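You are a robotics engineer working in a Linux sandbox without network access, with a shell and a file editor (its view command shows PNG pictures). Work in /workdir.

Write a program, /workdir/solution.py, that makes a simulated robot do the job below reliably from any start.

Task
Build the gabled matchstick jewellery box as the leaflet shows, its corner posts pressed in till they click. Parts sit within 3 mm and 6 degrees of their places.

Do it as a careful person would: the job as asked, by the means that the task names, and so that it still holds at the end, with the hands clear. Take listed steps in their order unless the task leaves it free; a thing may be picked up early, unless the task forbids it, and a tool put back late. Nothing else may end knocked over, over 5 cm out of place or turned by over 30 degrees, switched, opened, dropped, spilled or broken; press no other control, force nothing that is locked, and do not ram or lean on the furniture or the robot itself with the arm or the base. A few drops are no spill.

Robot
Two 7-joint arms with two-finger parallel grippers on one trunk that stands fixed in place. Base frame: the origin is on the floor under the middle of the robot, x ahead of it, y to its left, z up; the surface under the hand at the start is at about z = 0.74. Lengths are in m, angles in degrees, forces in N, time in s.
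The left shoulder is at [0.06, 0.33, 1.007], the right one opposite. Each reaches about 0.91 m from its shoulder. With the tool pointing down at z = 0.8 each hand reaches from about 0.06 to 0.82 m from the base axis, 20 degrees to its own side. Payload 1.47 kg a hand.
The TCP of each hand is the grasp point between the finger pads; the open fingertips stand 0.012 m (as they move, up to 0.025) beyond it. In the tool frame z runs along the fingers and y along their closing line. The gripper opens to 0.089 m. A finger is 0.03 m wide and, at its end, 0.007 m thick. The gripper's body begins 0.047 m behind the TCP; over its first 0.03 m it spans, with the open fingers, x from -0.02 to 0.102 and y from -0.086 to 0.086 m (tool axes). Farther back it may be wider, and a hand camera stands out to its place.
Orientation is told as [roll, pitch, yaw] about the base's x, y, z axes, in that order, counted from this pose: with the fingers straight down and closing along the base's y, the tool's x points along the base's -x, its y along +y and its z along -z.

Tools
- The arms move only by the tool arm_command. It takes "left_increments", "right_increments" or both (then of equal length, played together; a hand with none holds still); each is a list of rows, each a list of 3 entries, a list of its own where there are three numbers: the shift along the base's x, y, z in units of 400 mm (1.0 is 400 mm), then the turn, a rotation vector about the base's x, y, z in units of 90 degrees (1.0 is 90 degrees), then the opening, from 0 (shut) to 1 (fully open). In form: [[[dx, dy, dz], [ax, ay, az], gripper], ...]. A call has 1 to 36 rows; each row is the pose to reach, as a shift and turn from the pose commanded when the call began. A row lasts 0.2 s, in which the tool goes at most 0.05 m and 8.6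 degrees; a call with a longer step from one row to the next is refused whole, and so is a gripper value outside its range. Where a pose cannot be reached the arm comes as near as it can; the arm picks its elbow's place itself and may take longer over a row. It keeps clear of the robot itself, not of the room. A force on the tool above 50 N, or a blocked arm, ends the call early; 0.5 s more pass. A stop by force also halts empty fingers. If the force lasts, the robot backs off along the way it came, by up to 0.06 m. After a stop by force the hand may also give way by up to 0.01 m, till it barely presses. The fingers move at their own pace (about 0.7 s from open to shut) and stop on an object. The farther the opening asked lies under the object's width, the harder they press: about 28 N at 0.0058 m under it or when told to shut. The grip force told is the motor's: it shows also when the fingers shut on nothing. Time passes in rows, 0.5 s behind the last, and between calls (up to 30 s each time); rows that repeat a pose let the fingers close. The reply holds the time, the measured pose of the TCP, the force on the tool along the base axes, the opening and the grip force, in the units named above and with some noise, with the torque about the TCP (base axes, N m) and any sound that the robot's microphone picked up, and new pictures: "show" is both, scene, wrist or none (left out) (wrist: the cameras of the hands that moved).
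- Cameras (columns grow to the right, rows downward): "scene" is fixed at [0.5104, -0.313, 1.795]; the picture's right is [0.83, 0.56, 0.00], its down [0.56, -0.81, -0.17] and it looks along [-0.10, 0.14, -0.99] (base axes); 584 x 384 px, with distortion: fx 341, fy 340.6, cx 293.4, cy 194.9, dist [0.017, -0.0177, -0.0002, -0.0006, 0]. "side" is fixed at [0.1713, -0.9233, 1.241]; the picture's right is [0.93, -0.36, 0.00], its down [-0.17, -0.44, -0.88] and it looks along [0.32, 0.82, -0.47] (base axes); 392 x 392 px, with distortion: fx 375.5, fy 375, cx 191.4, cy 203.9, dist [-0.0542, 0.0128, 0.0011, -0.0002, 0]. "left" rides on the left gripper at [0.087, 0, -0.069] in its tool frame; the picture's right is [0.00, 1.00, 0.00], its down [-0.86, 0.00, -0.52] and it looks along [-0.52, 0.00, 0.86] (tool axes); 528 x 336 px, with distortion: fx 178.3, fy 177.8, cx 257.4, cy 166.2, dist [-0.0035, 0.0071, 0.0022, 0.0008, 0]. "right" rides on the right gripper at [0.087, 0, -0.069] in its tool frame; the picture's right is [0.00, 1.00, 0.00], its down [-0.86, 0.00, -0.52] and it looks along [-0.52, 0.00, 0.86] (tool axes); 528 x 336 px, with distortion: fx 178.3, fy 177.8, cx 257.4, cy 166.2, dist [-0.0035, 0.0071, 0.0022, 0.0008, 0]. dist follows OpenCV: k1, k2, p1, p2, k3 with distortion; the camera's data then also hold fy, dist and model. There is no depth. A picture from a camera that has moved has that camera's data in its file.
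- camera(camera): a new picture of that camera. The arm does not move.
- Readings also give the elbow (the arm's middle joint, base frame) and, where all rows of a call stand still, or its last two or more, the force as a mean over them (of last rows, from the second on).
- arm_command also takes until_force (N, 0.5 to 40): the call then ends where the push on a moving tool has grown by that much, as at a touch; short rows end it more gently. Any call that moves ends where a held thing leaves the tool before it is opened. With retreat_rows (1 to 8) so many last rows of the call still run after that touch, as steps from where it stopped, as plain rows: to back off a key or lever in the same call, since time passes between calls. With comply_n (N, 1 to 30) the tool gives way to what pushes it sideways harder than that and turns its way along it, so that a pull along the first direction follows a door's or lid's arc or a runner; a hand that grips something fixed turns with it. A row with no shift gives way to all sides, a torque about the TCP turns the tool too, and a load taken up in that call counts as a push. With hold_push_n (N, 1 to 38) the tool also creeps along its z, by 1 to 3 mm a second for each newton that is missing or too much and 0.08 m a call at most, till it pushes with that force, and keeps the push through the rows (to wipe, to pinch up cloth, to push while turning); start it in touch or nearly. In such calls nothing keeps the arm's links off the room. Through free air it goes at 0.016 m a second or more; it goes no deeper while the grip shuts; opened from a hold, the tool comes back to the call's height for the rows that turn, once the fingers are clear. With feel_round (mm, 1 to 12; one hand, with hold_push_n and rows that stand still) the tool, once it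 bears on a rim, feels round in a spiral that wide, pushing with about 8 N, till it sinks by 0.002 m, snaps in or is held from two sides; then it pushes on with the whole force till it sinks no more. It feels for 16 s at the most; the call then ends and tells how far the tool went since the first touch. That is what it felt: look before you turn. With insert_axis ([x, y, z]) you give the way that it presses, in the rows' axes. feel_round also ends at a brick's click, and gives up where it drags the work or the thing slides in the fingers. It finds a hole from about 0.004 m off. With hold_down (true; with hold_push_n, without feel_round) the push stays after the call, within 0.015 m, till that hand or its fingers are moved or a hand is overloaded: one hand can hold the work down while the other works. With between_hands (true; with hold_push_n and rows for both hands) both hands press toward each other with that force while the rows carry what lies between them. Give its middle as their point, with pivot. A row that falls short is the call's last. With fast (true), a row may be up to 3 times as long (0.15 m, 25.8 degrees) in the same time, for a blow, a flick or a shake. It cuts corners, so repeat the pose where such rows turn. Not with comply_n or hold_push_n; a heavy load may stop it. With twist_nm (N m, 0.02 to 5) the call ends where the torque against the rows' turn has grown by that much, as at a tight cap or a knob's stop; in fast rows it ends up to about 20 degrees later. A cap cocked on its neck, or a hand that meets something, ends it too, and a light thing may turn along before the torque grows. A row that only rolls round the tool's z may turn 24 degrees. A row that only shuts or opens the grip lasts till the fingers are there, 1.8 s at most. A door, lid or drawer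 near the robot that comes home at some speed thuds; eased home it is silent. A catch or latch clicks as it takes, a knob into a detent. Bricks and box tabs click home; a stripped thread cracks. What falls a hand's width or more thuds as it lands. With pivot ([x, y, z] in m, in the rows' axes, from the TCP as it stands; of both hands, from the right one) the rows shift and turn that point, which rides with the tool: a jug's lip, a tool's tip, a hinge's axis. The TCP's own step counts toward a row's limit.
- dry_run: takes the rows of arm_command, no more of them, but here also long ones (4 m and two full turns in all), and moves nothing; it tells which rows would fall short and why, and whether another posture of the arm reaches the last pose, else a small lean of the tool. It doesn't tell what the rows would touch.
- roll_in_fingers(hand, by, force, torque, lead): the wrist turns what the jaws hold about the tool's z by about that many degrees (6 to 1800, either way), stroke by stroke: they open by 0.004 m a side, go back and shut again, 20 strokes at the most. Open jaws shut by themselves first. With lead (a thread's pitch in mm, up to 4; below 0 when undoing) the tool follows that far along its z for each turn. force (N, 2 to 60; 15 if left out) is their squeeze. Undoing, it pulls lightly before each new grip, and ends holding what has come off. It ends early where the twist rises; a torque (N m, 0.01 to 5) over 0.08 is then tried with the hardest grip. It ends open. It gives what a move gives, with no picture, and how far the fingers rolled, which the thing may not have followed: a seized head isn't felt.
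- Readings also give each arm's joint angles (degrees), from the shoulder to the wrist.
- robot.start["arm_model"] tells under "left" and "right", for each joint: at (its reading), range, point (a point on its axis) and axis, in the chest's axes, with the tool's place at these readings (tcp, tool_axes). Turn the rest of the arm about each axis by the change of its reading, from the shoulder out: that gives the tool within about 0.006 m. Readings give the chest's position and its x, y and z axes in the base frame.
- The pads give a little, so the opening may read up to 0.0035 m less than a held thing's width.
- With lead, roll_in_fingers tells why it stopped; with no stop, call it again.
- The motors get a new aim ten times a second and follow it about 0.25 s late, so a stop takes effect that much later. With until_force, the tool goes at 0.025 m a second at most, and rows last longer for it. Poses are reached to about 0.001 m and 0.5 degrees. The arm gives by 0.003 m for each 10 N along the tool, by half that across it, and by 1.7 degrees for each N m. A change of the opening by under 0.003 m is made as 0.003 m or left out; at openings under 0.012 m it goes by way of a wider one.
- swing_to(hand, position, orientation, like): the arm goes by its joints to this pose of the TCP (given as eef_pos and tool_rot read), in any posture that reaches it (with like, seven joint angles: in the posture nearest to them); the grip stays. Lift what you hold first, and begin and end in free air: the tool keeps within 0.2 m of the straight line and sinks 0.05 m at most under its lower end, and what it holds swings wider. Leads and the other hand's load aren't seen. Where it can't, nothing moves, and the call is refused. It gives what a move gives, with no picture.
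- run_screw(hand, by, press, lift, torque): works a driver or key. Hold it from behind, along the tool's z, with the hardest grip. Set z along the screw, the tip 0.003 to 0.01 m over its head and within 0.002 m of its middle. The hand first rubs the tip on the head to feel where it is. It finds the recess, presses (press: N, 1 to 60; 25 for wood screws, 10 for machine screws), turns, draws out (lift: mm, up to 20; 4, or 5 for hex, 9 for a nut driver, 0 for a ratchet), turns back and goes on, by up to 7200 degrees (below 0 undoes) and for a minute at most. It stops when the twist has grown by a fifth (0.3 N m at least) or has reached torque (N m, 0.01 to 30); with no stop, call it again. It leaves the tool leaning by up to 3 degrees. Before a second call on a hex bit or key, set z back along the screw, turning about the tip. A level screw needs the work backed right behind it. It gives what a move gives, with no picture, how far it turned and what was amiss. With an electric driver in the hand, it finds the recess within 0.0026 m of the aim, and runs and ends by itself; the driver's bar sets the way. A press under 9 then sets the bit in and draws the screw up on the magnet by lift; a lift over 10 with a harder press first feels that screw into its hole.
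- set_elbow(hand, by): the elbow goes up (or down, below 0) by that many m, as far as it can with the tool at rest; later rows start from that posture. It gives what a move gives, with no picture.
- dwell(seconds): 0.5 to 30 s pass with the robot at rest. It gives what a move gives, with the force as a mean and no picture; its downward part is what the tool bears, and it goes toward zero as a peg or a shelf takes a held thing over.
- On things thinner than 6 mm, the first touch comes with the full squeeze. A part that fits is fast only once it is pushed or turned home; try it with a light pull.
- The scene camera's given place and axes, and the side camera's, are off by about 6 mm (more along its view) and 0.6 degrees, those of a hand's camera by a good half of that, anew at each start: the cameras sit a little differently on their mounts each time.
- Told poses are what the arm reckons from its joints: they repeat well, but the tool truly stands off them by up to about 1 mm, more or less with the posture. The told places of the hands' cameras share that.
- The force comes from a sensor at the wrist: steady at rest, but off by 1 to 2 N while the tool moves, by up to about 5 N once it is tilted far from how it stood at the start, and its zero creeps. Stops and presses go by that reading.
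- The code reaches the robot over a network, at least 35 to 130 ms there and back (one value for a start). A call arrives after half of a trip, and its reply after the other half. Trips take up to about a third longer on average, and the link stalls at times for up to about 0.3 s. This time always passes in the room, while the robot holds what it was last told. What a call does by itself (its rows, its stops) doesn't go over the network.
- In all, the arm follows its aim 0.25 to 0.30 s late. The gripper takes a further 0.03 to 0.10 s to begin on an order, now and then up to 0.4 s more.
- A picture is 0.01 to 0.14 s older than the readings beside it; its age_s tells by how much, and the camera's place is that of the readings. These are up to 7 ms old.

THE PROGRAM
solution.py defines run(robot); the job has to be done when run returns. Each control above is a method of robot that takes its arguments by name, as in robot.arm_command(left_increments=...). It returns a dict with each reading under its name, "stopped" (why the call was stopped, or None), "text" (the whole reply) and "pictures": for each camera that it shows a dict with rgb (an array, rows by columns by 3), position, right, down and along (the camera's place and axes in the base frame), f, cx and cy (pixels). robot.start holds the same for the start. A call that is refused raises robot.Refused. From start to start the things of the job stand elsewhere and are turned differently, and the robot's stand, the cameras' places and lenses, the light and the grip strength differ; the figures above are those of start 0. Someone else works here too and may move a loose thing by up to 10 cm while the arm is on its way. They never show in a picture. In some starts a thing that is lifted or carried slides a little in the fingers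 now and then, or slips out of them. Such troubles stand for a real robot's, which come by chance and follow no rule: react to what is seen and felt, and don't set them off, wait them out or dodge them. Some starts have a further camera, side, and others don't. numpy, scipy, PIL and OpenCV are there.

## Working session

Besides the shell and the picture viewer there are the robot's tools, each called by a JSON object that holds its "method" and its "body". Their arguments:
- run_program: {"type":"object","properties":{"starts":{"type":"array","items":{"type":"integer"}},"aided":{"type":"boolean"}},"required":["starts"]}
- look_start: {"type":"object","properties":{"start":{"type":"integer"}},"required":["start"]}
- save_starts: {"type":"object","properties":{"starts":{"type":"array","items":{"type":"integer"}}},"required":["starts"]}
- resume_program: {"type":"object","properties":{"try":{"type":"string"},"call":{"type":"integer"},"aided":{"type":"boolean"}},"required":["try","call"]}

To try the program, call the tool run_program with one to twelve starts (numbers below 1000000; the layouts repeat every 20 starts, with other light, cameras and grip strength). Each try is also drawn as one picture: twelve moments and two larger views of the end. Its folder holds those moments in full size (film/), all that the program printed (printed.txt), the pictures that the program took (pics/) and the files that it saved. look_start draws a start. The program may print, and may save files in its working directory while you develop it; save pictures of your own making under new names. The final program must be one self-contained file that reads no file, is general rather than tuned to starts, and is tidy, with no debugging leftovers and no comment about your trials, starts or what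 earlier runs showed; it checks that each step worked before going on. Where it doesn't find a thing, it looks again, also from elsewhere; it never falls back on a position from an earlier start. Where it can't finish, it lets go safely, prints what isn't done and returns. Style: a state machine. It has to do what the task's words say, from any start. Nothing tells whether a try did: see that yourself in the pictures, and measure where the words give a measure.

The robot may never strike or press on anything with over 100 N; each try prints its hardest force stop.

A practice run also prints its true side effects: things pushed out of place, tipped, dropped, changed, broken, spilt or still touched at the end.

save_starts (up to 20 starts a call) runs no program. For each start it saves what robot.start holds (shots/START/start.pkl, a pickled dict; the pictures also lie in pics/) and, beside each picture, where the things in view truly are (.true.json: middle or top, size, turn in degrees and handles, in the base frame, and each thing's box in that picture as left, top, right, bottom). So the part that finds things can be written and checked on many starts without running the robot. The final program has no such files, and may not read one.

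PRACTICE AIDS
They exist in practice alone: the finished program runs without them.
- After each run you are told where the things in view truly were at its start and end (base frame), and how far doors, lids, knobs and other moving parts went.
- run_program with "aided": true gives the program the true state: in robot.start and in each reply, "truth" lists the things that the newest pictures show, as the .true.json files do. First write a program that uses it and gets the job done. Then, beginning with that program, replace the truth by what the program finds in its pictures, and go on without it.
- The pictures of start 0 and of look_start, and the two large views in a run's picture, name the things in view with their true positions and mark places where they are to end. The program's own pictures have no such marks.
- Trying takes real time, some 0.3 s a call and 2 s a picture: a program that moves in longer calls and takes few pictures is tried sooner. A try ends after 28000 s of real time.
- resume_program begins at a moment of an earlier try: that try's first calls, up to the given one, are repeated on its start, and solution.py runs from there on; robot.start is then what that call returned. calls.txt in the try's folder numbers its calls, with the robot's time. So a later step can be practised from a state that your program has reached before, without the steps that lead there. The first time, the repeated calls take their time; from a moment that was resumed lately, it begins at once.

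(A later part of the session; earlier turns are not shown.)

```bash
cd /workdir && cat src/47_grasp.py
```

```text
# --------------------------------------------------------------------------
# Choosing a grip that works both where a part lies and where it is to go.
# --------------------------------------------------------------------------

BROAD, RUN_IN = 52, 42


class Grips:
    """The ways to take a kind of part: tool poses in its frame, with their widths and costs."""

    def __init__(self, kind):
        entries = []
        for number, (axis, region, aim, frame) in enumerate(kind.pinches):
            closing, one, two = np.roll(np.eye(3), -axis, 0)
            width = np.ptp(region.corners[:, axis])
            depths = np.arange(-3, 12, 0.75) if width > BROAD else np.arange(-6, 25, 1.5)
            shifts = np.array(list(itertools.product(range(-12, 13, 3), depths)))
            face = aim + np.mgrid[-45:45, -45:45].reshape(2, -1).T @ np.array([one, two])
            face = face[region.holds(face)] - aim
            ample = min(len(face), 350 if width > BROAD else 600)
            off_centre = np.linalg.norm((np.array(aim) - kind.pinches[0][2])[:2])
            for angle, flip in itertools.product(range(0, 360, 10), (1, -1)):
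                along = turn(closing * angle) @ one
                axes = np.column_stack([np.cross(flip * closing, along), flip * closing, along])
                across, depth = (face @ axes)[:, ::2].T[:, None] - shifts.T[:, :, None]
                pad = (np.abs(across) < 14.5) & (depth < -0.5) & (depth > -33)
                area = pad.sum(1)
                drift = np.linalg.norm(pad @ face / np.maximum(area, 1)[:, None], axis=1)
                cost = 4 * np.log(ample / np.clip(area, 1, ample)) + drift / 6
                cost += np.abs(shifts[:, 0]) / 20 + off_centre / 20 + 4 * (width > BROAD)
                for k in np.flatnonzero(area > 0.16 * ample):
                    tool = frame @ pose(aim + axes @ (shifts[k, 0], 0, shifts[k, 1] - gripper(width).tip), axes)
                    entries.append((cost[k], tool, width, number * 1000 + (angle + 1) * flip))
        entries.sort(key=lambda entry: entry[0])
        columns = [np.array(column) for column in zip(*entries)]
        free = by_width(columns[2], lambda rows, width: ~kind.holds(
            carry_all(columns[1][rows], gripper(width + 3.5).tips), 1.0).any(1))
        self.costs, self.tools, self.widths, self.groups = [column[free] for column in columns]


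grips_of = functools.cache(Grips)


def by_width(widths, test):
    """Runs a test on the rows of each width in turn."""
    passed = np.zeros(len(widths), bool)
    for width in np.unique(widths):
        passed[widths == width] = test(widths == width, width)
    return passed


def upward(kind, frame):
    """The way out for a part at this pose: square to the side that it rests on."""
    ways = np.vstack([(frame @ kind.likes)[:, :3, :3] @ rest[2] for rest in kind.rests])
    best = ways[ways[:, 2].argmax()]
    return best if 0.75 < best[2] < 0.998 else EZ


def standing_off(part, tool):
    """The pose from which the gripper makes its way in to the part."""
    return raised(tool, 25) if part.level else tool @ placed(z=-RUN_IN)


class Berth:
    """A part at a pose among the other things: which grips leave room for the gripper there, and reach it.

    The gripper comes straight down or, to a part that is tilted, in along its fingers.
    """

    PLAYS = (16, 11, 7)

    def __init__(self, kind, frame, relief, lift, tilted=False):
        self.kind, self.grips, self.frames = kind, grips_of(kind), frame @ kind.likes
        self.around, self.alone, self.lift, self.tilted = relief, Relief([Body(kind, frame)]), lift, tilted
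        self.leans = np.degrees(np.arccos(np.clip(-self.frames[:, 2, :3] @ self.grips.tools[:, :3, 2].T, -1, 1)))
        self.usable = (self.leans < 95) & (tilted | (np.abs(self.frames[:, 2, :3] @ self.grips.tools[:, :3, 1].T) < 0.32))
        like, grip = np.nonzero(self.usable)
        tools = self.frames[like] @ self.grips.tools[grip]
        self.usable[like, grip] = by_width(self.grips.widths[grip], lambda rows, width: (
            (relief.under(tools[rows], gripper(width + 1).tips, 1) > (0 if width > BROAD else 1.2))
            & self.clear(tools[rows], gripper(width + 8).tips, 2, 1.2)))

    def clear(self, tools, points, margin, headroom):
        """At which tool poses these points of the gripper stay clear, there and on the way there."""
        good = self.alone.under(tools @ placed(z=-RUN_IN * self.tilted), points, margin) > headroom
        for back in np.linspace(0, RUN_IN, 4) if self.tilted else (0,):
            good[good] = self.around.under(tools[good], points - back * EZ, margin) > headroom
            if self.tilted:
                local = carry_all(inverse(self.frames[0]) @ tools[good], points - back * EZ)
                good[good] = ~self.kind.holds(local, margin).any(1)
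        return good

    def play(self, tools, widths):
        """How much wider than the part the fingers can be opened at each pose; 0 where they do not fit."""
        plays = np.zeros(len(tools))
        for play in self.PLAYS:
            todo = np.flatnonzero(plays == 0)
            plays[todo] = play * by_width(widths[todo], lambda rows, width: (
                self.clear(tools[todo[rows]], gripper(width + play).fingers, 2, 1)
                & self.clear(tools[todo[rows]], gripper(width + play).bulk, 6, 3)))
        return plays

    def rate(self, hands, chosen, max_lean):
        """For each hand and grip, the cheapest way there: cost, pose of the part, joints and opening."""
        like, grip = np.nonzero(self.usable[:, chosen] & (self.leans[:, chosen] < max_lean))
        grip = chosen[grip]
        tools = self.frames[like] @ self.grips.tools[grip]
        plays = self.play(tools, self.grips.widths[grip])
        costs = (self.leans[like, grip] / 35) ** 2 + (self.PLAYS[0] - plays) / 10
        ways = {}
        for hand in hands:
            wrists = np.linalg.norm(tools[:, :3, 3] - 250 * tools[:, :3, 2] - hand.chain.shoulder, axis=1)
            rows = np.flatnonzero((plays > 0) & (wrists < 760))
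            if not len(rows):
                continue
            joints, good = hand.chain.solve(tools[rows])
            lifted, rises = hand.chain.solve(raised(tools[rows], self.lift), joints, 8)
            room = np.minimum(hand.chain.room(joints), hand.chain.room(lifted))
            good &= rises & (room > 3) & (self.around.under_arm(hand.chain, joints) > 0)
            totals = costs[rows] + (np.maximum(30 - room, 0) / 14) ** 2
            for k in sorted(np.flatnonzero(good), key=lambda k: -totals[k]):
                row = rows[k]
                ways[hand, grip[row]] = (totals[k], self.frames[like[row]], joints[k],
                                         self.grips.widths[grip[row]] + plays[row])
        return ways


class Plan:
    """A hand and a grip, with the part's pose, the joints and the opening at both ends."""

    def __init__(self, hand, grips, index, here, there):
        self.hand, self.grip, self.width = hand, grips.tools[index], grips.widths[index]
        self.key = (hand.name, grips.groups[index])
        self.cost = grips.costs[index] + here[0] + there[0] + np.abs(here[2] - there[2]).max() / 300
        self.pick, self.pick_joints, self.pick_opening = here[1:]
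        self.put, self.put_joints, self.put_opening = there[1:]


def shortlist(berths, max_lean, tries):
    """Of the grips that may suit all these berths, a few from each direction."""
    groups = berths[0].grips.groups
    chosen = np.flatnonzero(np.all([(b.usable & (b.leans < max_lean)).any(0) for b in berths], 0))
    ranks = np.zeros(len(chosen), int)
    for group in np.unique(groups[chosen]):
        rows = groups[chosen] == group
        ranks[rows] = np.arange(rows.sum())
    return chosen[np.isin(ranks, np.arange(tries) * np.arange(2, tries + 2))]


def direct(hands, source, target, banned):
    """The cheapest plan by which one hand takes a part from one berth to another, in a list, or None."""
    for max_lean, tries, enough in ((22, 3, 5), (52, 4, 8), (95, 12, np.inf)):
        here = source.rate(hands, shortlist((source, target), max_lean, tries), max_lean)
        there = target.rate({hand for hand, _ in here}, np.array(sorted({grip for _, grip in here}), int), max_lean)
        plans = [Plan(hand, source.grips, grip, here[hand, grip], there[hand, grip])
                 for hand, grip in there if (hand, grip) in here]
        best = min((plan for plan in plans if plan.key not in banned), key=lambda plan: plan.cost, default=None)
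        if best and best.cost < enough:
            return [best]
    return None


RELAY_PLAY, RELAY_BACK = 18, 140


def stays_clear(tools, width, shape, margin):
    """At which poses an open gripper can come in along its fingers without touching the shape."""
    points = np.vstack([gripper(width + RELAY_PLAY).fingers[::3], gripper(width + RELAY_PLAY).bulk[::2]])
    sweep = np.vstack([points - back * EZ for back in (0, 12, 30, 60)])
    return ~shape.holds(carry_all(tools, sweep), margin).any(1)


def meeting(hands, tools, relief):
    """A pose of a part in the air where both hands reach their grips on it, and their joints; or None."""
    rotations = Rotation.random(1500, random_state=0).as_matrix()
    ease = sum(rotations @ tool[:3, 2] @ unit(np.array([0.35, -0.65 * hand.side, -0.65]))
               for hand, tool in zip(hands, tools))
    middle = np.mean([tool[:3, 3] for tool in tools], 0)
    frames = np.array([pose((x, 0, z) - rotation @ middle, rotation) for z in (900, 980, 1050)
                       for rotation in rotations[np.argsort(-ease)[:40]] for x in (400, 480)])
    good, near, far = np.ones(len(frames), bool), [], []
    for hand, tool in zip(hands, tools):
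        joints, reached = hand.chain.solve(frames @ tool)
        drawn, leaves = hand.chain.solve(frames @ tool @ placed(z=-RELAY_BACK), joints, 12)
        good &= reached & leaves & (np.minimum(hand.chain.room(joints), hand.chain.room(drawn)) > 6)
        good &= (relief.under(frames @ tool, gripper(60).bulk, 12) > 50) & (relief.under_arm(hand.chain, joints) > 0)
        near.append(joints)
        far.append(drawn)
    for k in np.flatnonzero(good):
        close, away = [[hand.chain.balls(q[k], 60) for hand, q in zip(hands, postures)] for postures in (near, far)]
        arms = [hand.chain.balls(joints[k]) for hand, joints in zip(hands, near)]
        if all(apart(arms[a], close[b]) > 0 and apart(away[a], close[b]) > 10 for a, b in ((0, 1), (1, 0))):
            return frames[k], near[0][k], near[1][k]
    return None


def cheapest(ways, grips, count):
    """The hands and grips of the cheapest ways, no more than two from one direction."""
    chosen = {}
    for hand, grip in sorted(ways, key=lambda key: ways[key][0] + grips.costs[key[1]]):
        chosen.setdefault((hand, grips.groups[grip]), []).append((hand, grip))
    return [key for keys in chosen.values() for key in keys[:2]][:count]


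def relay(hands, source, target, banned):
    """Two plans: one hand picks the part up and holds it out, the other takes it on; or None."""
    kind, grips = source.kind, source.grips
    here, there = [berth.rate(hands, shortlist([berth], 60, 6), 60) for berth in (source, target)]
    takers = [(hand, grip) for hand, grip in cheapest(there, grips, 120)
              if stays_clear(grips.tools[grip][None], grips.widths[grip], kind, 0)[0]]
    pairs = []
    for giver, first in cheapest(here, grips, 40):
        seconds = np.array([grip for hand, grip in takers if hand is not giver], int)
        if (giver.name, grips.groups[first]) in banned or not len(seconds):
            continue
        taker = hands[giver is hands[0]]
        grip, width = grips.tools[first], grips.widths[first]
        for like in kind.likes[::1 + len(kind.likes) // 5] if stays_clear(grip[None], width, kind, 0)[0] else ():
            tools = inverse(grip) @ like @ grips.tools[seconds]
            free = by_width(grips.widths[seconds], lambda rows, other: stays_clear(
                tools[rows], other, gripper(width + RELAY_PLAY / 2), 6))
            pairs += [(here[giver, first][0] + there[taker, second][0] + grips.costs[[first, second]].sum(),
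                       giver, taker, first, second, like) for second in seconds[free]]
    for _, giver, taker, first, second, like in sorted(pairs, key=lambda pair: pair[0])[:90:3]:
        met = meeting((giver, taker), (grips.tools[first], like @ grips.tools[second]), source.around)
        if met:
            held_out = (0, met[0], met[1], grips.widths[first] + RELAY_PLAY)
            taken = (0, met[0] @ like, met[2], grips.widths[second] + RELAY_PLAY)
            return [Plan(giver, grips, first, here[giver, first], held_out),
                    Plan(taker, grips, second, taken, there[taker, second])]
    return None


def free_places(kind, relief):
    """Poses in which a part could be put down on the mat or the table, the usual way up first."""
    radius = np.linalg.norm(kind.high - kind.low) / 2
    room = relief.flat_room()
    cells = np.argwhere(room[::10, ::10] > 0.55 * radius) * 10
    merit = 8 * np.minimum(room[tuple(cells.T)] - radius, 40) - np.linalg.norm(cells + Relief.ORIGIN - (450, 0), axis=1)
    for _ in range(3 if len(cells) else 0):
        cell = cells[merit.argmax()]
        merit[np.linalg.norm(cells - cell, axis=1) < 120] = -np.inf
        for rest, yaw in itertools.product(kind.rests[kind.rack is not None:], (0, 90, 180, 270, 45, 135, 225, 315)):
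            rotation = turn(EZ * yaw) @ rest
            height = relief.heights[tuple(cell)] - (kind.corners @ rotation[2]).min()
            frame = pose(np.r_[cell + Relief.ORIGIN - rotation[:2] @ kind.middle, height], rotation)
            if relief.under(frame[None], kind.skin, 6)[0] > -0.5:
                yield frame
```

```bash
cd /workdir && ls && wc -l src/*.py && ls runs | tail -30
```

```text
__pycache__
build.sh
clean.sh
dev
pics
rs.sh
runs
shots
solution.py
src
start0
v
    11 src/00_head.py
   153 src/10_geometry.py
    59 src/15_shape.py
   186 src/20_parts.py
   244 src/30_vision.py
   358 src/35_finding.py
   321 src/40_arm.py
   102 src/45_space.py
   250 src/47_grasp.py
   134 src/48_shove.py
   406 src/50_world.py
   496 src/60_builder.py
  2720 total
027_start44
027_start46
027_start50
027_start53
027_start56
027_start58
028_start101
028_start102
028_start103
028_start104
028_start105
028_start106
028_start107
028_start113
029_start108
029_start109
029_start110
029_start111
029_start112
029_start114
029_start115
029_start116
030_start60
030_start63
030_start65
030_start67
030_start69
030_start71
030_start77
030_start78
```

```bash
cd /workdir && cat src/60_builder.py
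```

```text
# --------------------------------------------------------------------------
# The state machine.
# --------------------------------------------------------------------------

SEARCH = 0.75 * np.array([(0, 0), (0, 0), (1, 0), (-1, 0), (0, 1), (0, -1), (0, 0), (1, 1), (-1, -1), (1, -1), (-1, 1),
                          (2, 0), (-2, 0), (0, 2), (0, -2)])
CHAMFERED = (POST, DISH, CUSHION)
RACK_DEPTH = 12
MOST_HITCHES, MOST_SURVEYS, MOST_LOOKS = 24, 8, 30


class Job:
    """One part on its way to a seat or, with no seat, to a place where it is put down."""

    def __init__(self, part, plans, seat, carrier):
        self.part, self.plans = part, plans
        self.cost = sum(plan.cost for plan in plans)
        self.watchers, self.clicks = [], 0
        self.head_for(seat, carrier, plans[-1].put, part.kind.stroke if seat else RACK_DEPTH)

    def head_for(self, seat, carrier, frame, stroke):
        self.seat, self.carrier, self.place, self.stroke = seat, carrier, inverse(carrier.pose) @ frame, stroke
        self.attempts = self.hitches = 0
        self.felt = np.zeros(2)

    @property
    def plan(self):
        return self.plans[0]

    @property
    def hand(self):
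        return self.plan.hand

    @property
    def goal(self):
        return self.carrier.pose @ self.place

    @property
    def offset(self):
        """How far the held part is from its place."""
        return carry(self.hand.seen @ self.hand.in_hand, self.part.kind.middle) - carry(self.goal, self.part.kind.middle)

    @property
    def height(self):
        return self.offset[2]

    def feel(self):
        """Notes to which side the rim that the part bears on pushes it."""
        push = self.hand.force[:2]
        opening = np.clip(self.offset[:2] + np.clip(0.7 * push, -0.8, 0.8), -1.3, 1.3)
        self.felt += (opening - self.felt) * push ** 2 / (push ** 2 + 1)


class Builder:
    """Each state is a method that returns the next one."""

    def __init__(self, robot):
        self.world = World(robot)
        self.steps = [list(step) for step in LEAFLET]
        self.job = self.spot = self.stuck = None
        self.banned, self.hints, self.shoved = set(), [], []
        self.hitches = self.surveys = self.looks = 0
        self.board_lost = self.checked = False

    def run(self):
        state = self.survey
        while state:
            try:
                state = state()
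            except Exception as hitch:
                print(f"Hitch: {hitch}.")
                self.hitches += 1
                self.board_lost |= isinstance(hitch, Lost)
                state = self.recover if self.hitches < MOST_HITCHES else self.give_up

    def survey(self):
        """Looks over the whole board, from other places each time."""
        world = self.world
        self.surveys += 1
        if self.surveys > MOST_SURVEYS:
            return self.give_up
        world.find_board()
        views = world.tour((-30, 0, 30)[self.surveys % 3])
        self.board_lost = False
        world.take_stock(views, world.board.pose[:3, 3], np.array([225, 530]), range(min(self.surveys, 3)), self.likely())
        return self.survey if world.missing() and self.surveys < 2 else self.choose

    def inspect(self):
        """Looks closely round a spot for the parts that are missing, and whether those on the lid have moved."""
        world = self.world
        self.looks += 1
        if self.looks > MOST_LOOKS:
            return self.give_up
        views = world.close_ups(self.spot, (-25, 0, 25)[self.looks % 3])
        for _ in range(2 if views else 0):
            world.take_stock(views, self.spot, np.array([135, 135]), (1, 2), self.likely())
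            if not self.unseat(views):
                break
        return self.survey if world.missing() else self.choose

    def likely(self):
        """Where missing parts are looked for first: where they last were, and in the seats that are next."""
        seats = self.next_seats() if self.world.built else []
        return self.hints + [Part(seat.kind, self.frame_of(seat)) for seat in seats]

    def next_seats(self):
        return next((step for step in self.steps if step), [])

    def unseat(self, views):
        """Takes the first step whose part on the lid has left its seat as undone, and all later ones."""
        world = self.world
        for part in world.built[1:]:
            if part.seat.carrier is BASE or np.linalg.norm((part.middle - self.spot)[:2]) > 135:
                continue
            before = part.pose
            share, count = world.refit(part, views, [before])
            if count > 15 and (share < 0.35 or not self.sits(part, part.seat, 3)):
                print(f"The {part.kind.name} has left its place.")
                undone = [other for other in world.built[1:] if other is part or other.seat.step > part.seat.step]
                for other in undone:
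                    world.built.remove(other)
                    self.steps[other.seat.step].append(other.seat)
                self.hints = self.hints + undone
                return True
            part.pose = before
        return False

    def sits(self, part, seat, tolerance):
        distance, angle = astray(part, self.frame_of(seat))
        return distance < tolerance and angle < 2 * tolerance

    def accept(self, part, seat):
        """Counts a part as built in."""
        if seat.carrier is BASE and part.kind is not LID:
            part.pose = self.frame_of(seat)
        else:
            part.pose = min(part.pose @ part.kind.likes, key=lambda frame: gap(frame, self.frame_of(seat))[1])
        part.seat = seat
        self.world.loose.remove(part)
        self.world.built.append(part)
        self.steps[seat.step].remove(seat)
        self.banned.clear()
        self.job, self.hints = None, []
        return self.choose

    def choose(self):
        """Picks the next part, its seat, the hand and the grip."""
        world, seats = self.world, self.next_seats()
        if not seats:
            return self.finish if self.checked else self.check
        parts = [part for part in world.loose if any(part.kind is seat.kind for seat in seats)]
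        if not parts or not world.built:
            return self.survey
        for part, seat in itertools.product(parts, seats):
            if part.vague:
                return self.doubt(part)
            if part.kind is seat.kind and part.kind is not POST and self.sits(part, seat, 2.8):
                return self.accept(part, seat)
        seats = sorted(seats, key=lambda seat: (seat.kind is CUSHION, -self.frame_of(seat)[0, 3]))
        strays = [part for part in parts if not part.flat or gap(part.pose, world.built[0].pose)[0] < 130]
        strays.sort(key=lambda part: -part.middle[2])
        offers = [[(part, seat) for seat in seats if seat.kind is part.kind] for part in strays]
        offers += [[(part, seat) for part in parts if part.kind is seat.kind and part not in strays] for seat in seats]
        for pairs in filter(None, offers):
            self.job = self.job_for(pairs, direct) or self.detour(pairs)
            if self.job:
                self.job.part.pose = self.job.plan.pick
                self.checked = False
                return self.approach
        self.banned.clear()
        beside = [other for other in world.loose if not other.flat
                  and any(np.linalg.norm(other.middle - part.middle) < 110 for part in parts)]
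        self.stuck = [part for part in dict.fromkeys((strays or parts) + beside) if not world.rack_of(part)]
        return self.drag if self.stuck else self.doubt(parts[0])

    def doubt(self, part):
        """Forgets where a part lies, so that it is looked for anew."""
        self.world.loose.remove(part)
        self.spot, self.job = part.middle, None
        self.hints = self.hints[-2:] + [part]
        return self.inspect

    def tried_with(self, part):
        """The directions in which it was tried to move a part from where it now lies."""
        return [way for middle, way in self.shoved if np.linalg.norm(middle - part.middle) < 15]

    def drag(self):
        """Slides a part that cannot be gripped where it lies to where there is more room round it."""
        world = self.world
        for part in [part for part in self.stuck if len(self.tried_with(part)) % 3 < 2]:
            ways = drags(world.hands, part, world.relief(part, ()), world.board, self.tried_with(part))
            for hand, tools, joints, opening in ways[:6]:
                world.make_way(hand)
                hand.set_opening(opening)
                if world.hover(hand, raised(tools[0], 25), joints):
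                    way = unit(tools[:7][-1, :3, 3] - tools[0, :3, 3])
                    TRACE("drags", hand.name, part.kind.name, part.middle, tools[-1, :3, 3] - tools[0, :3, 3], turn_of(tools[-1, :3, :3] @ tools[0, :3, :3].T), tools[0, :3, 2], opening)
                    self.shoved.append((part.middle, way))
                    world.drag(hand, part, tools)
                    return self.doubt(part)
        return self.shove

    def shove(self):
        """Pushes such a part from the side."""
        world = self.world
        for part in self.stuck:
            ways = shoves(world.hands, part, world.relief(part, ()), world.board, self.tried_with(part))
            for hand, start, end, joints, shift in itertools.islice(ways, 8):
                world.make_way(hand)
                hand.set_opening(0)
                if world.hover(hand, raised(start, 25), joints):
                    TRACE("shove", hand.name, part.kind.name, part.middle, shift, start[:3, 2])
                    self.shoved.append((part.middle, unit(shift)))
                    world.push(hand, part, start, end)
                    return self.doubt(part)
        self.shoved.clear()
        return self.doubt(self.stuck[0])

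    def carrier_of(self, seat):
        return next(part for part in self.world.built if part.kind is seat.carrier)

    def frame_of(self, seat):
        return self.carrier_of(seat).pose @ seat.place

    def berths(self, part, seat, spaces):
        relief = self.world.relief(part, spaces)
        return (Berth(part.kind, part.pose, relief, 35, not part.level),
                Berth(part.kind, self.frame_of(seat), relief, part.kind.stroke + 20))

    def job_for(self, pairs, planner):
        """The cheapest job that brings one of these parts to its seat, well away from the leaflet if it can."""
        for spaces in ((LEAFLET_SPACE,), ()):
            options = [(part, planner(self.world.hands, *self.berths(part, seat, spaces), self.banned), seat)
                       for part, seat in pairs]
            jobs = [Job(part, plans, seat, self.carrier_of(seat)) for part, plans, seat in options if plans]
            if jobs:
                return min(jobs, key=lambda job: job.cost)
        return None

    def detour(self, pairs):
        """A job for a part that lies awkwardly: to be put down on the way, to change hands, or both."""
        jobs = [self.stopover(*pairs[0], direct)]
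        if jobs[0] is None or jobs[0].cost > 11:
            jobs.append(self.job_for(pairs[:1], relay))
        return min(filter(None, jobs), key=lambda job: job.cost, default=None) or self.stopover(*pairs[0], relay)

    def stopover(self, part, seat, planner):
        world = self.world
        source, target = self.berths(part, seat, ())
        if not source.rate(world.hands, shortlist([source], 95, 12), 95):
            return None
        for frame in [*world.empty_racks(part), *free_places(part.kind, world.relief(part, (LEAFLET_SPACE, OFF_TABLE)))]:
            stop = Berth(part.kind, frame, source.around, 35)
            plans = direct(world.hands, source, stop, self.banned)
            if plans and planner(world.hands, stop, target, ()):
                return Job(part, plans, None, world.board)
        return None

    def approach(self):
        """Brings the open fingers over the part and checks that it is still there."""
        world, part, plan, hand = self.world, self.job.part, self.job.plan, self.job.hand
        world.make_way(hand)
        hand.set_opening(plan.pick_opening)
        if not world.hover(hand, standing_off(part, part.pose @ plan.grip), plan.pick_joints):
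            self.banned.add(plan.key)
            return self.choose
        views = world.look([hand])[0]
        before, racks = part.pose, world.rack_of(part)
        spread = FLAT / 6 if racks else FLAT / 2 if part.flat else FREE / (4, 4, 20, 4, 4, 4)
        share = confirm(views, [part] + racks, world.scene, spread, (5, 3, 2))
        colours = gain(views, part, world.scene)
        TRACE("pick", views, part, share, before, colours)
        if share + 0.5 * colours > 0.65 and astray(part, before)[0] < 5:
            return self.grasp
        part.pose = before
        return self.grasp if self.looks > 1 and colours > -0.1 else self.doubt(part)

    def grasp(self):
        """Goes down round the part, closes and lifts it."""
        world, job, part, plan, hand = self.world, self.job, self.job.part, self.job.plan, self.job.hand
        tool = inverse(hand.shift) @ part.pose @ plan.grip
        above = standing_off(part, tool)
        self.banned.add(plan.key)
        if not hand.glide(raised(above, max(hand.aim[2, 3] - above[2, 3] - 3, 0)), above, tool, stride=4.5, rest=1,
                          until_force=7):
            raise Hitch(f"the fingers met something beside the {part.kind.name}")
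        hand.hold(part, plan, part.flat and plan.width < BROAD)
        self.banned.remove(plan.key)
        world.loose.remove(part)
        for other in world.loose:
            other.vague |= not other.flat and part.kind.holds(carry(inverse(part.pose) @ other.pose, other.kind.skin), 6).any()
        plan.pick, job.clicks = part.pose, hand.clicks
        hand.glide(pose(upward(part.kind, part.pose) * 16) @ hand.aim, stride=4, until_force=20)
        return self.hand_over if len(job.plans) > 1 else self.carry

    def hand_over(self):
        """Holds the part out for the other hand, which takes it on."""
        world, job, (first, second) = self.world, self.job, self.job.plans
        giver, taker, part = first.hand, second.hand, job.part
        if not world.travel(giver, first.put @ first.grip, first.put_joints, world.relief()):
            raise Hitch(f"there is no way to hold the {part.kind.name} out")
        giver.shift = taker.shift = np.eye(4)
        part.pose = giver.tool @ giver.in_hand @ inverse(first.put) @ second.pick
        tool = part.pose @ second.grip
        ready = tool @ placed(z=-RELAY_BACK)
        taker.set_opening(second.pick_opening)
        if not world.travel(taker, ready, taker.chain.solve(ready, second.pick_joints)[0][0], world.relief()):
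            raise Hitch(f"the other hand cannot get to the {part.kind.name}")
        giver.settle()
        taker.glide(tool @ placed(z=-45), stride=20)
        try:
            if not taker.glide(tool, stride=4.5, rest=1, until_force=5):
                raise Hitch(f"the other hand met the {part.kind.name}")
            taker.hold(part, second, False)
        except Hitch:
            taker.glide(ready, stride=15)
            raise
        job.plans = [second]
        job.clicks = taker.clicks
        giver.let_go(first.put_opening)
        giver.glide(giver.aim @ placed(z=-RELAY_BACK), stride=15)
        return self.carry

    def carry(self):
        """Takes the part to above its place and brings the other camera there."""
        world, job, hand = self.world, self.job, self.job.hand
        over = raised(job.goal, job.stroke + 10) @ inverse(hand.in_hand)
        if gap(world.cleared(hand, over), hand.tool)[0] > 25:
            world.make_way(hand)
            if not world.hover(hand, over, job.plan.put_joints):
                world.back_off(hand)
                if not world.hover(hand, over, job.plan.put_joints):
                    raise Hitch(f"there is no way over for the {job.part.kind.name}")
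        job.watchers = [hand] + [world.other(hand)] * world.watch(hand, job.goal, job.attempts > 0)
        return self.align

    def align(self):
        """Brings the part just over the mouth of its place, a little to one side if it did not go in before."""
        world, job, hand, kind = self.world, self.job, self.job.hand, self.job.part.kind
        for look in range(4):
            world.measure_load(hand, job.watchers, job.carrier, look == 0 and job.attempts % 5 == 1)
            offset = turn(EZ * np.degrees(np.arctan2(*job.carrier.pose[1::-1, 0]))) @ np.r_[SEARCH[job.attempts], 0]
            mouth = pose(offset + np.r_[job.felt, 0]) @ raised(job.goal, job.stroke + 2.5)
            miss = np.abs(job.part.corners - carry(mouth, kind.corners)).max(0)
            if miss[:2].max() > 0.35 or miss[2] > 1.5:
                tool = hand.tool_for(mouth)
                if hand.aim[2, 3] > tool[2, 3] + 6:
                    hand.glide(raised(tool, hand.aim[2, 3] - tool[2, 3]))
                    if not hand.glide(raised(tool, 6), stride=4.5, until_force=6):
                        raise Hitch(f"the {kind.name} met something over its place")
                hand.poise(tool)
            if miss.max() < 2.5:
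                break
        return self.insert

    def sink(self):
        """Lowers the part, feeling its way at the mouth and near the bottom; True if it rests in its place."""
        job, hand = self.job, self.job.hand
        steps = itertools.chain((4, 2, 3), itertools.repeat(3))
        while job.height > -4:
            before = job.height
            if 12 < before < job.stroke - 5:
                free = hand.lower(before - 4, 4, until_force=8, comply_n=3, rest=1)
            else:
                free = hand.lower(2 if hand.force[2] > 0.8 else next(steps), 1, rest=1, until_force=8)
            TRACE("insert", hand, job.height)
            if not free or hand.touching or job.height > before - 0.2:
                break
        return job.height < min(max(job.stroke / 2, 2), 15) + 12 * (job.seat is None and job.attempts > 4)

    def insert(self):
        """Lowers the part into its place; if it sticks, eases it in or lifts it for another attempt."""
        job, hand = self.job, self.job.hand
        hand.tare()
        home = self.sink()
        if job.part.kind in CHAMFERED or job.height < job.stroke - 8:
            for options in (dict(comply_n=3), dict(feel_round=2.5))[:1 + (job.part.kind in CHAMFERED)]:
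                if not home:
                    before = job.height
                    hand.bear_down(10, 8, **options)
                    hand.ease()
                    TRACE("insert", hand, job.height)
                    home = job.height < before - 2.5 and self.sink()
        if home:
            return self.release
        job.feel()
        hand.withdraw(job.stroke + 4 - job.height + max(hand.force[2], 0) / 2)
        job.attempts += 1
        if job.attempts == len(SEARCH):
            job.hitches = 3
            raise Hitch(f"the {job.part.kind.name} did not go in")
        return self.carry if job.attempts % 6 == 0 else self.align

    def release(self):
        """Lets go and lifts the hand clear."""
        world, job, hand = self.world, self.job, self.job.hand
        hand.ease()
        world.loose.append(job.part)
        hand.let_go(job.plan.put_opening)
        world.lift_clear(hand)
        if job.seat is None:
            return self.doubt(job.part)
        return self.press if job.part.kind is POST and hand.clicks == job.clicks else self.verify

    def press(self):
        """Presses on the top of the post with the shut fingertips till it clicks."""
        job, hand = self.job, self.job.hand
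        tips = gripper(0).tips @ hand.seen[:3, :3].T
        lowest = tips[tips[:, 2] < tips[:, 2].min() + 2.5].mean(0)
        tool = inverse(hand.shift) @ pose(carry(job.goal, EZ * POST.high[2]) - lowest, hand.seen[:3, :3])
        hand.glide(raised(tool, max(hand.aim[2, 3] - tool[2, 3], 15)), opening=0, rest=2)
        hand.tare()
        if not hand.glide(raised(tool, 5), stride=3, rest=1, until_force=5):
            raise Hitch("the post is not in its socket")
        for _ in range(16):
            hand.lower(6 if hand.force[2] < 25 else 3, 1.5, comply_n=3)
            TRACE("press", hand.force, hand.tool[2, 3] - tool[2, 3])
            if hand.clicks > job.clicks or hand.force[2] > 40 or hand.tool[2, 3] < tool[2, 3] - 4:
                break
        self.world.lift_clear(hand)
        if hand.clicks == job.clicks:
            raise Hitch("the post did not click")
        return self.verify

    def verify(self):
        """Checks that the part sits in its seat."""
        world, job, part = self.world, self.job, self.job.part
        views = world.look(job.watchers)[0]
        share, _ = world.refit(part, views, [job.goal, part.pose, raised(job.goal, 4), raised(job.goal, job.stroke)])
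        TRACE("verify", views, part, share, job.goal, 0)
        if part.kind is not POST and (share < 0.3 or not self.sits(part, job.seat, 2.4)):
            raise Hitch(f"the {part.kind.name} does not sit in its place")
        self.looks = 0
        return self.accept(part, job.seat)

    def check(self):
        """Looks the finished box over."""
        self.spot, self.checked = self.carrier_of(LEAFLET[-1][0]).middle, True
        return self.inspect

    def recover(self):
        """After a hitch: goes on with a part that is still held, or puts it back; else looks for it."""
        world, job = self.world, self.job
        for hand in world.hands:
            hand.settle()
            hand.tare()
        if job is None:
            return self.survey
        hand, part = job.hand, job.part
        if hand.holding:
            job.hitches += 1
            if job.hitches > 2 and job.seat is None:
                return self.abandon
            if job.hitches > 2 or len(job.plans) > 1:
                self.banned.add(job.plan.key)
                job.plan.put_joints, job.plan.put_opening, job.plans = job.plan.pick_joints, job.plan.pick_opening, [job.plan]
                job.head_for(None, world.board, job.plan.pick, RACK_DEPTH)
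            world.lift_clear(hand)
            return self.carry
        if hand.load:
            hand.let_go(job.plan.pick_opening)
            world.loose.append(part)
        world.lift_clear(hand)
        if self.board_lost:
            return self.survey
        return self.doubt(part) if part in world.loose else self.choose

    def abandon(self):
        """Sets a held part down on whatever lies beneath it."""
        world, hand, part = self.world, self.job.hand, self.job.part
        hand.lower(hand.tool[2, 3] - TABLE_HEIGHT, 4.5, until_force=4)
        world.loose.append(part)
        hand.let_go(self.job.plan.pick_opening)
        world.lift_clear(hand)
        return self.doubt(part)

    def give_up(self):
        """Lets go safely and tells what is not done."""
        try:
            if self.job and self.job.hand.holding:
                self.abandon()
            self.finish()
        except Exception as hitch:
            print(f"Hitch: {hitch}.")
        print("Not done:", ", ".join(seat.kind.name for step in self.steps for seat in step) or "the last check")

    def finish(self):
        """Takes the hands clear."""
        for hand in self.world.hands:
            self.world.make_way(hand)


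def run(robot):
    Builder(robot).run()
```

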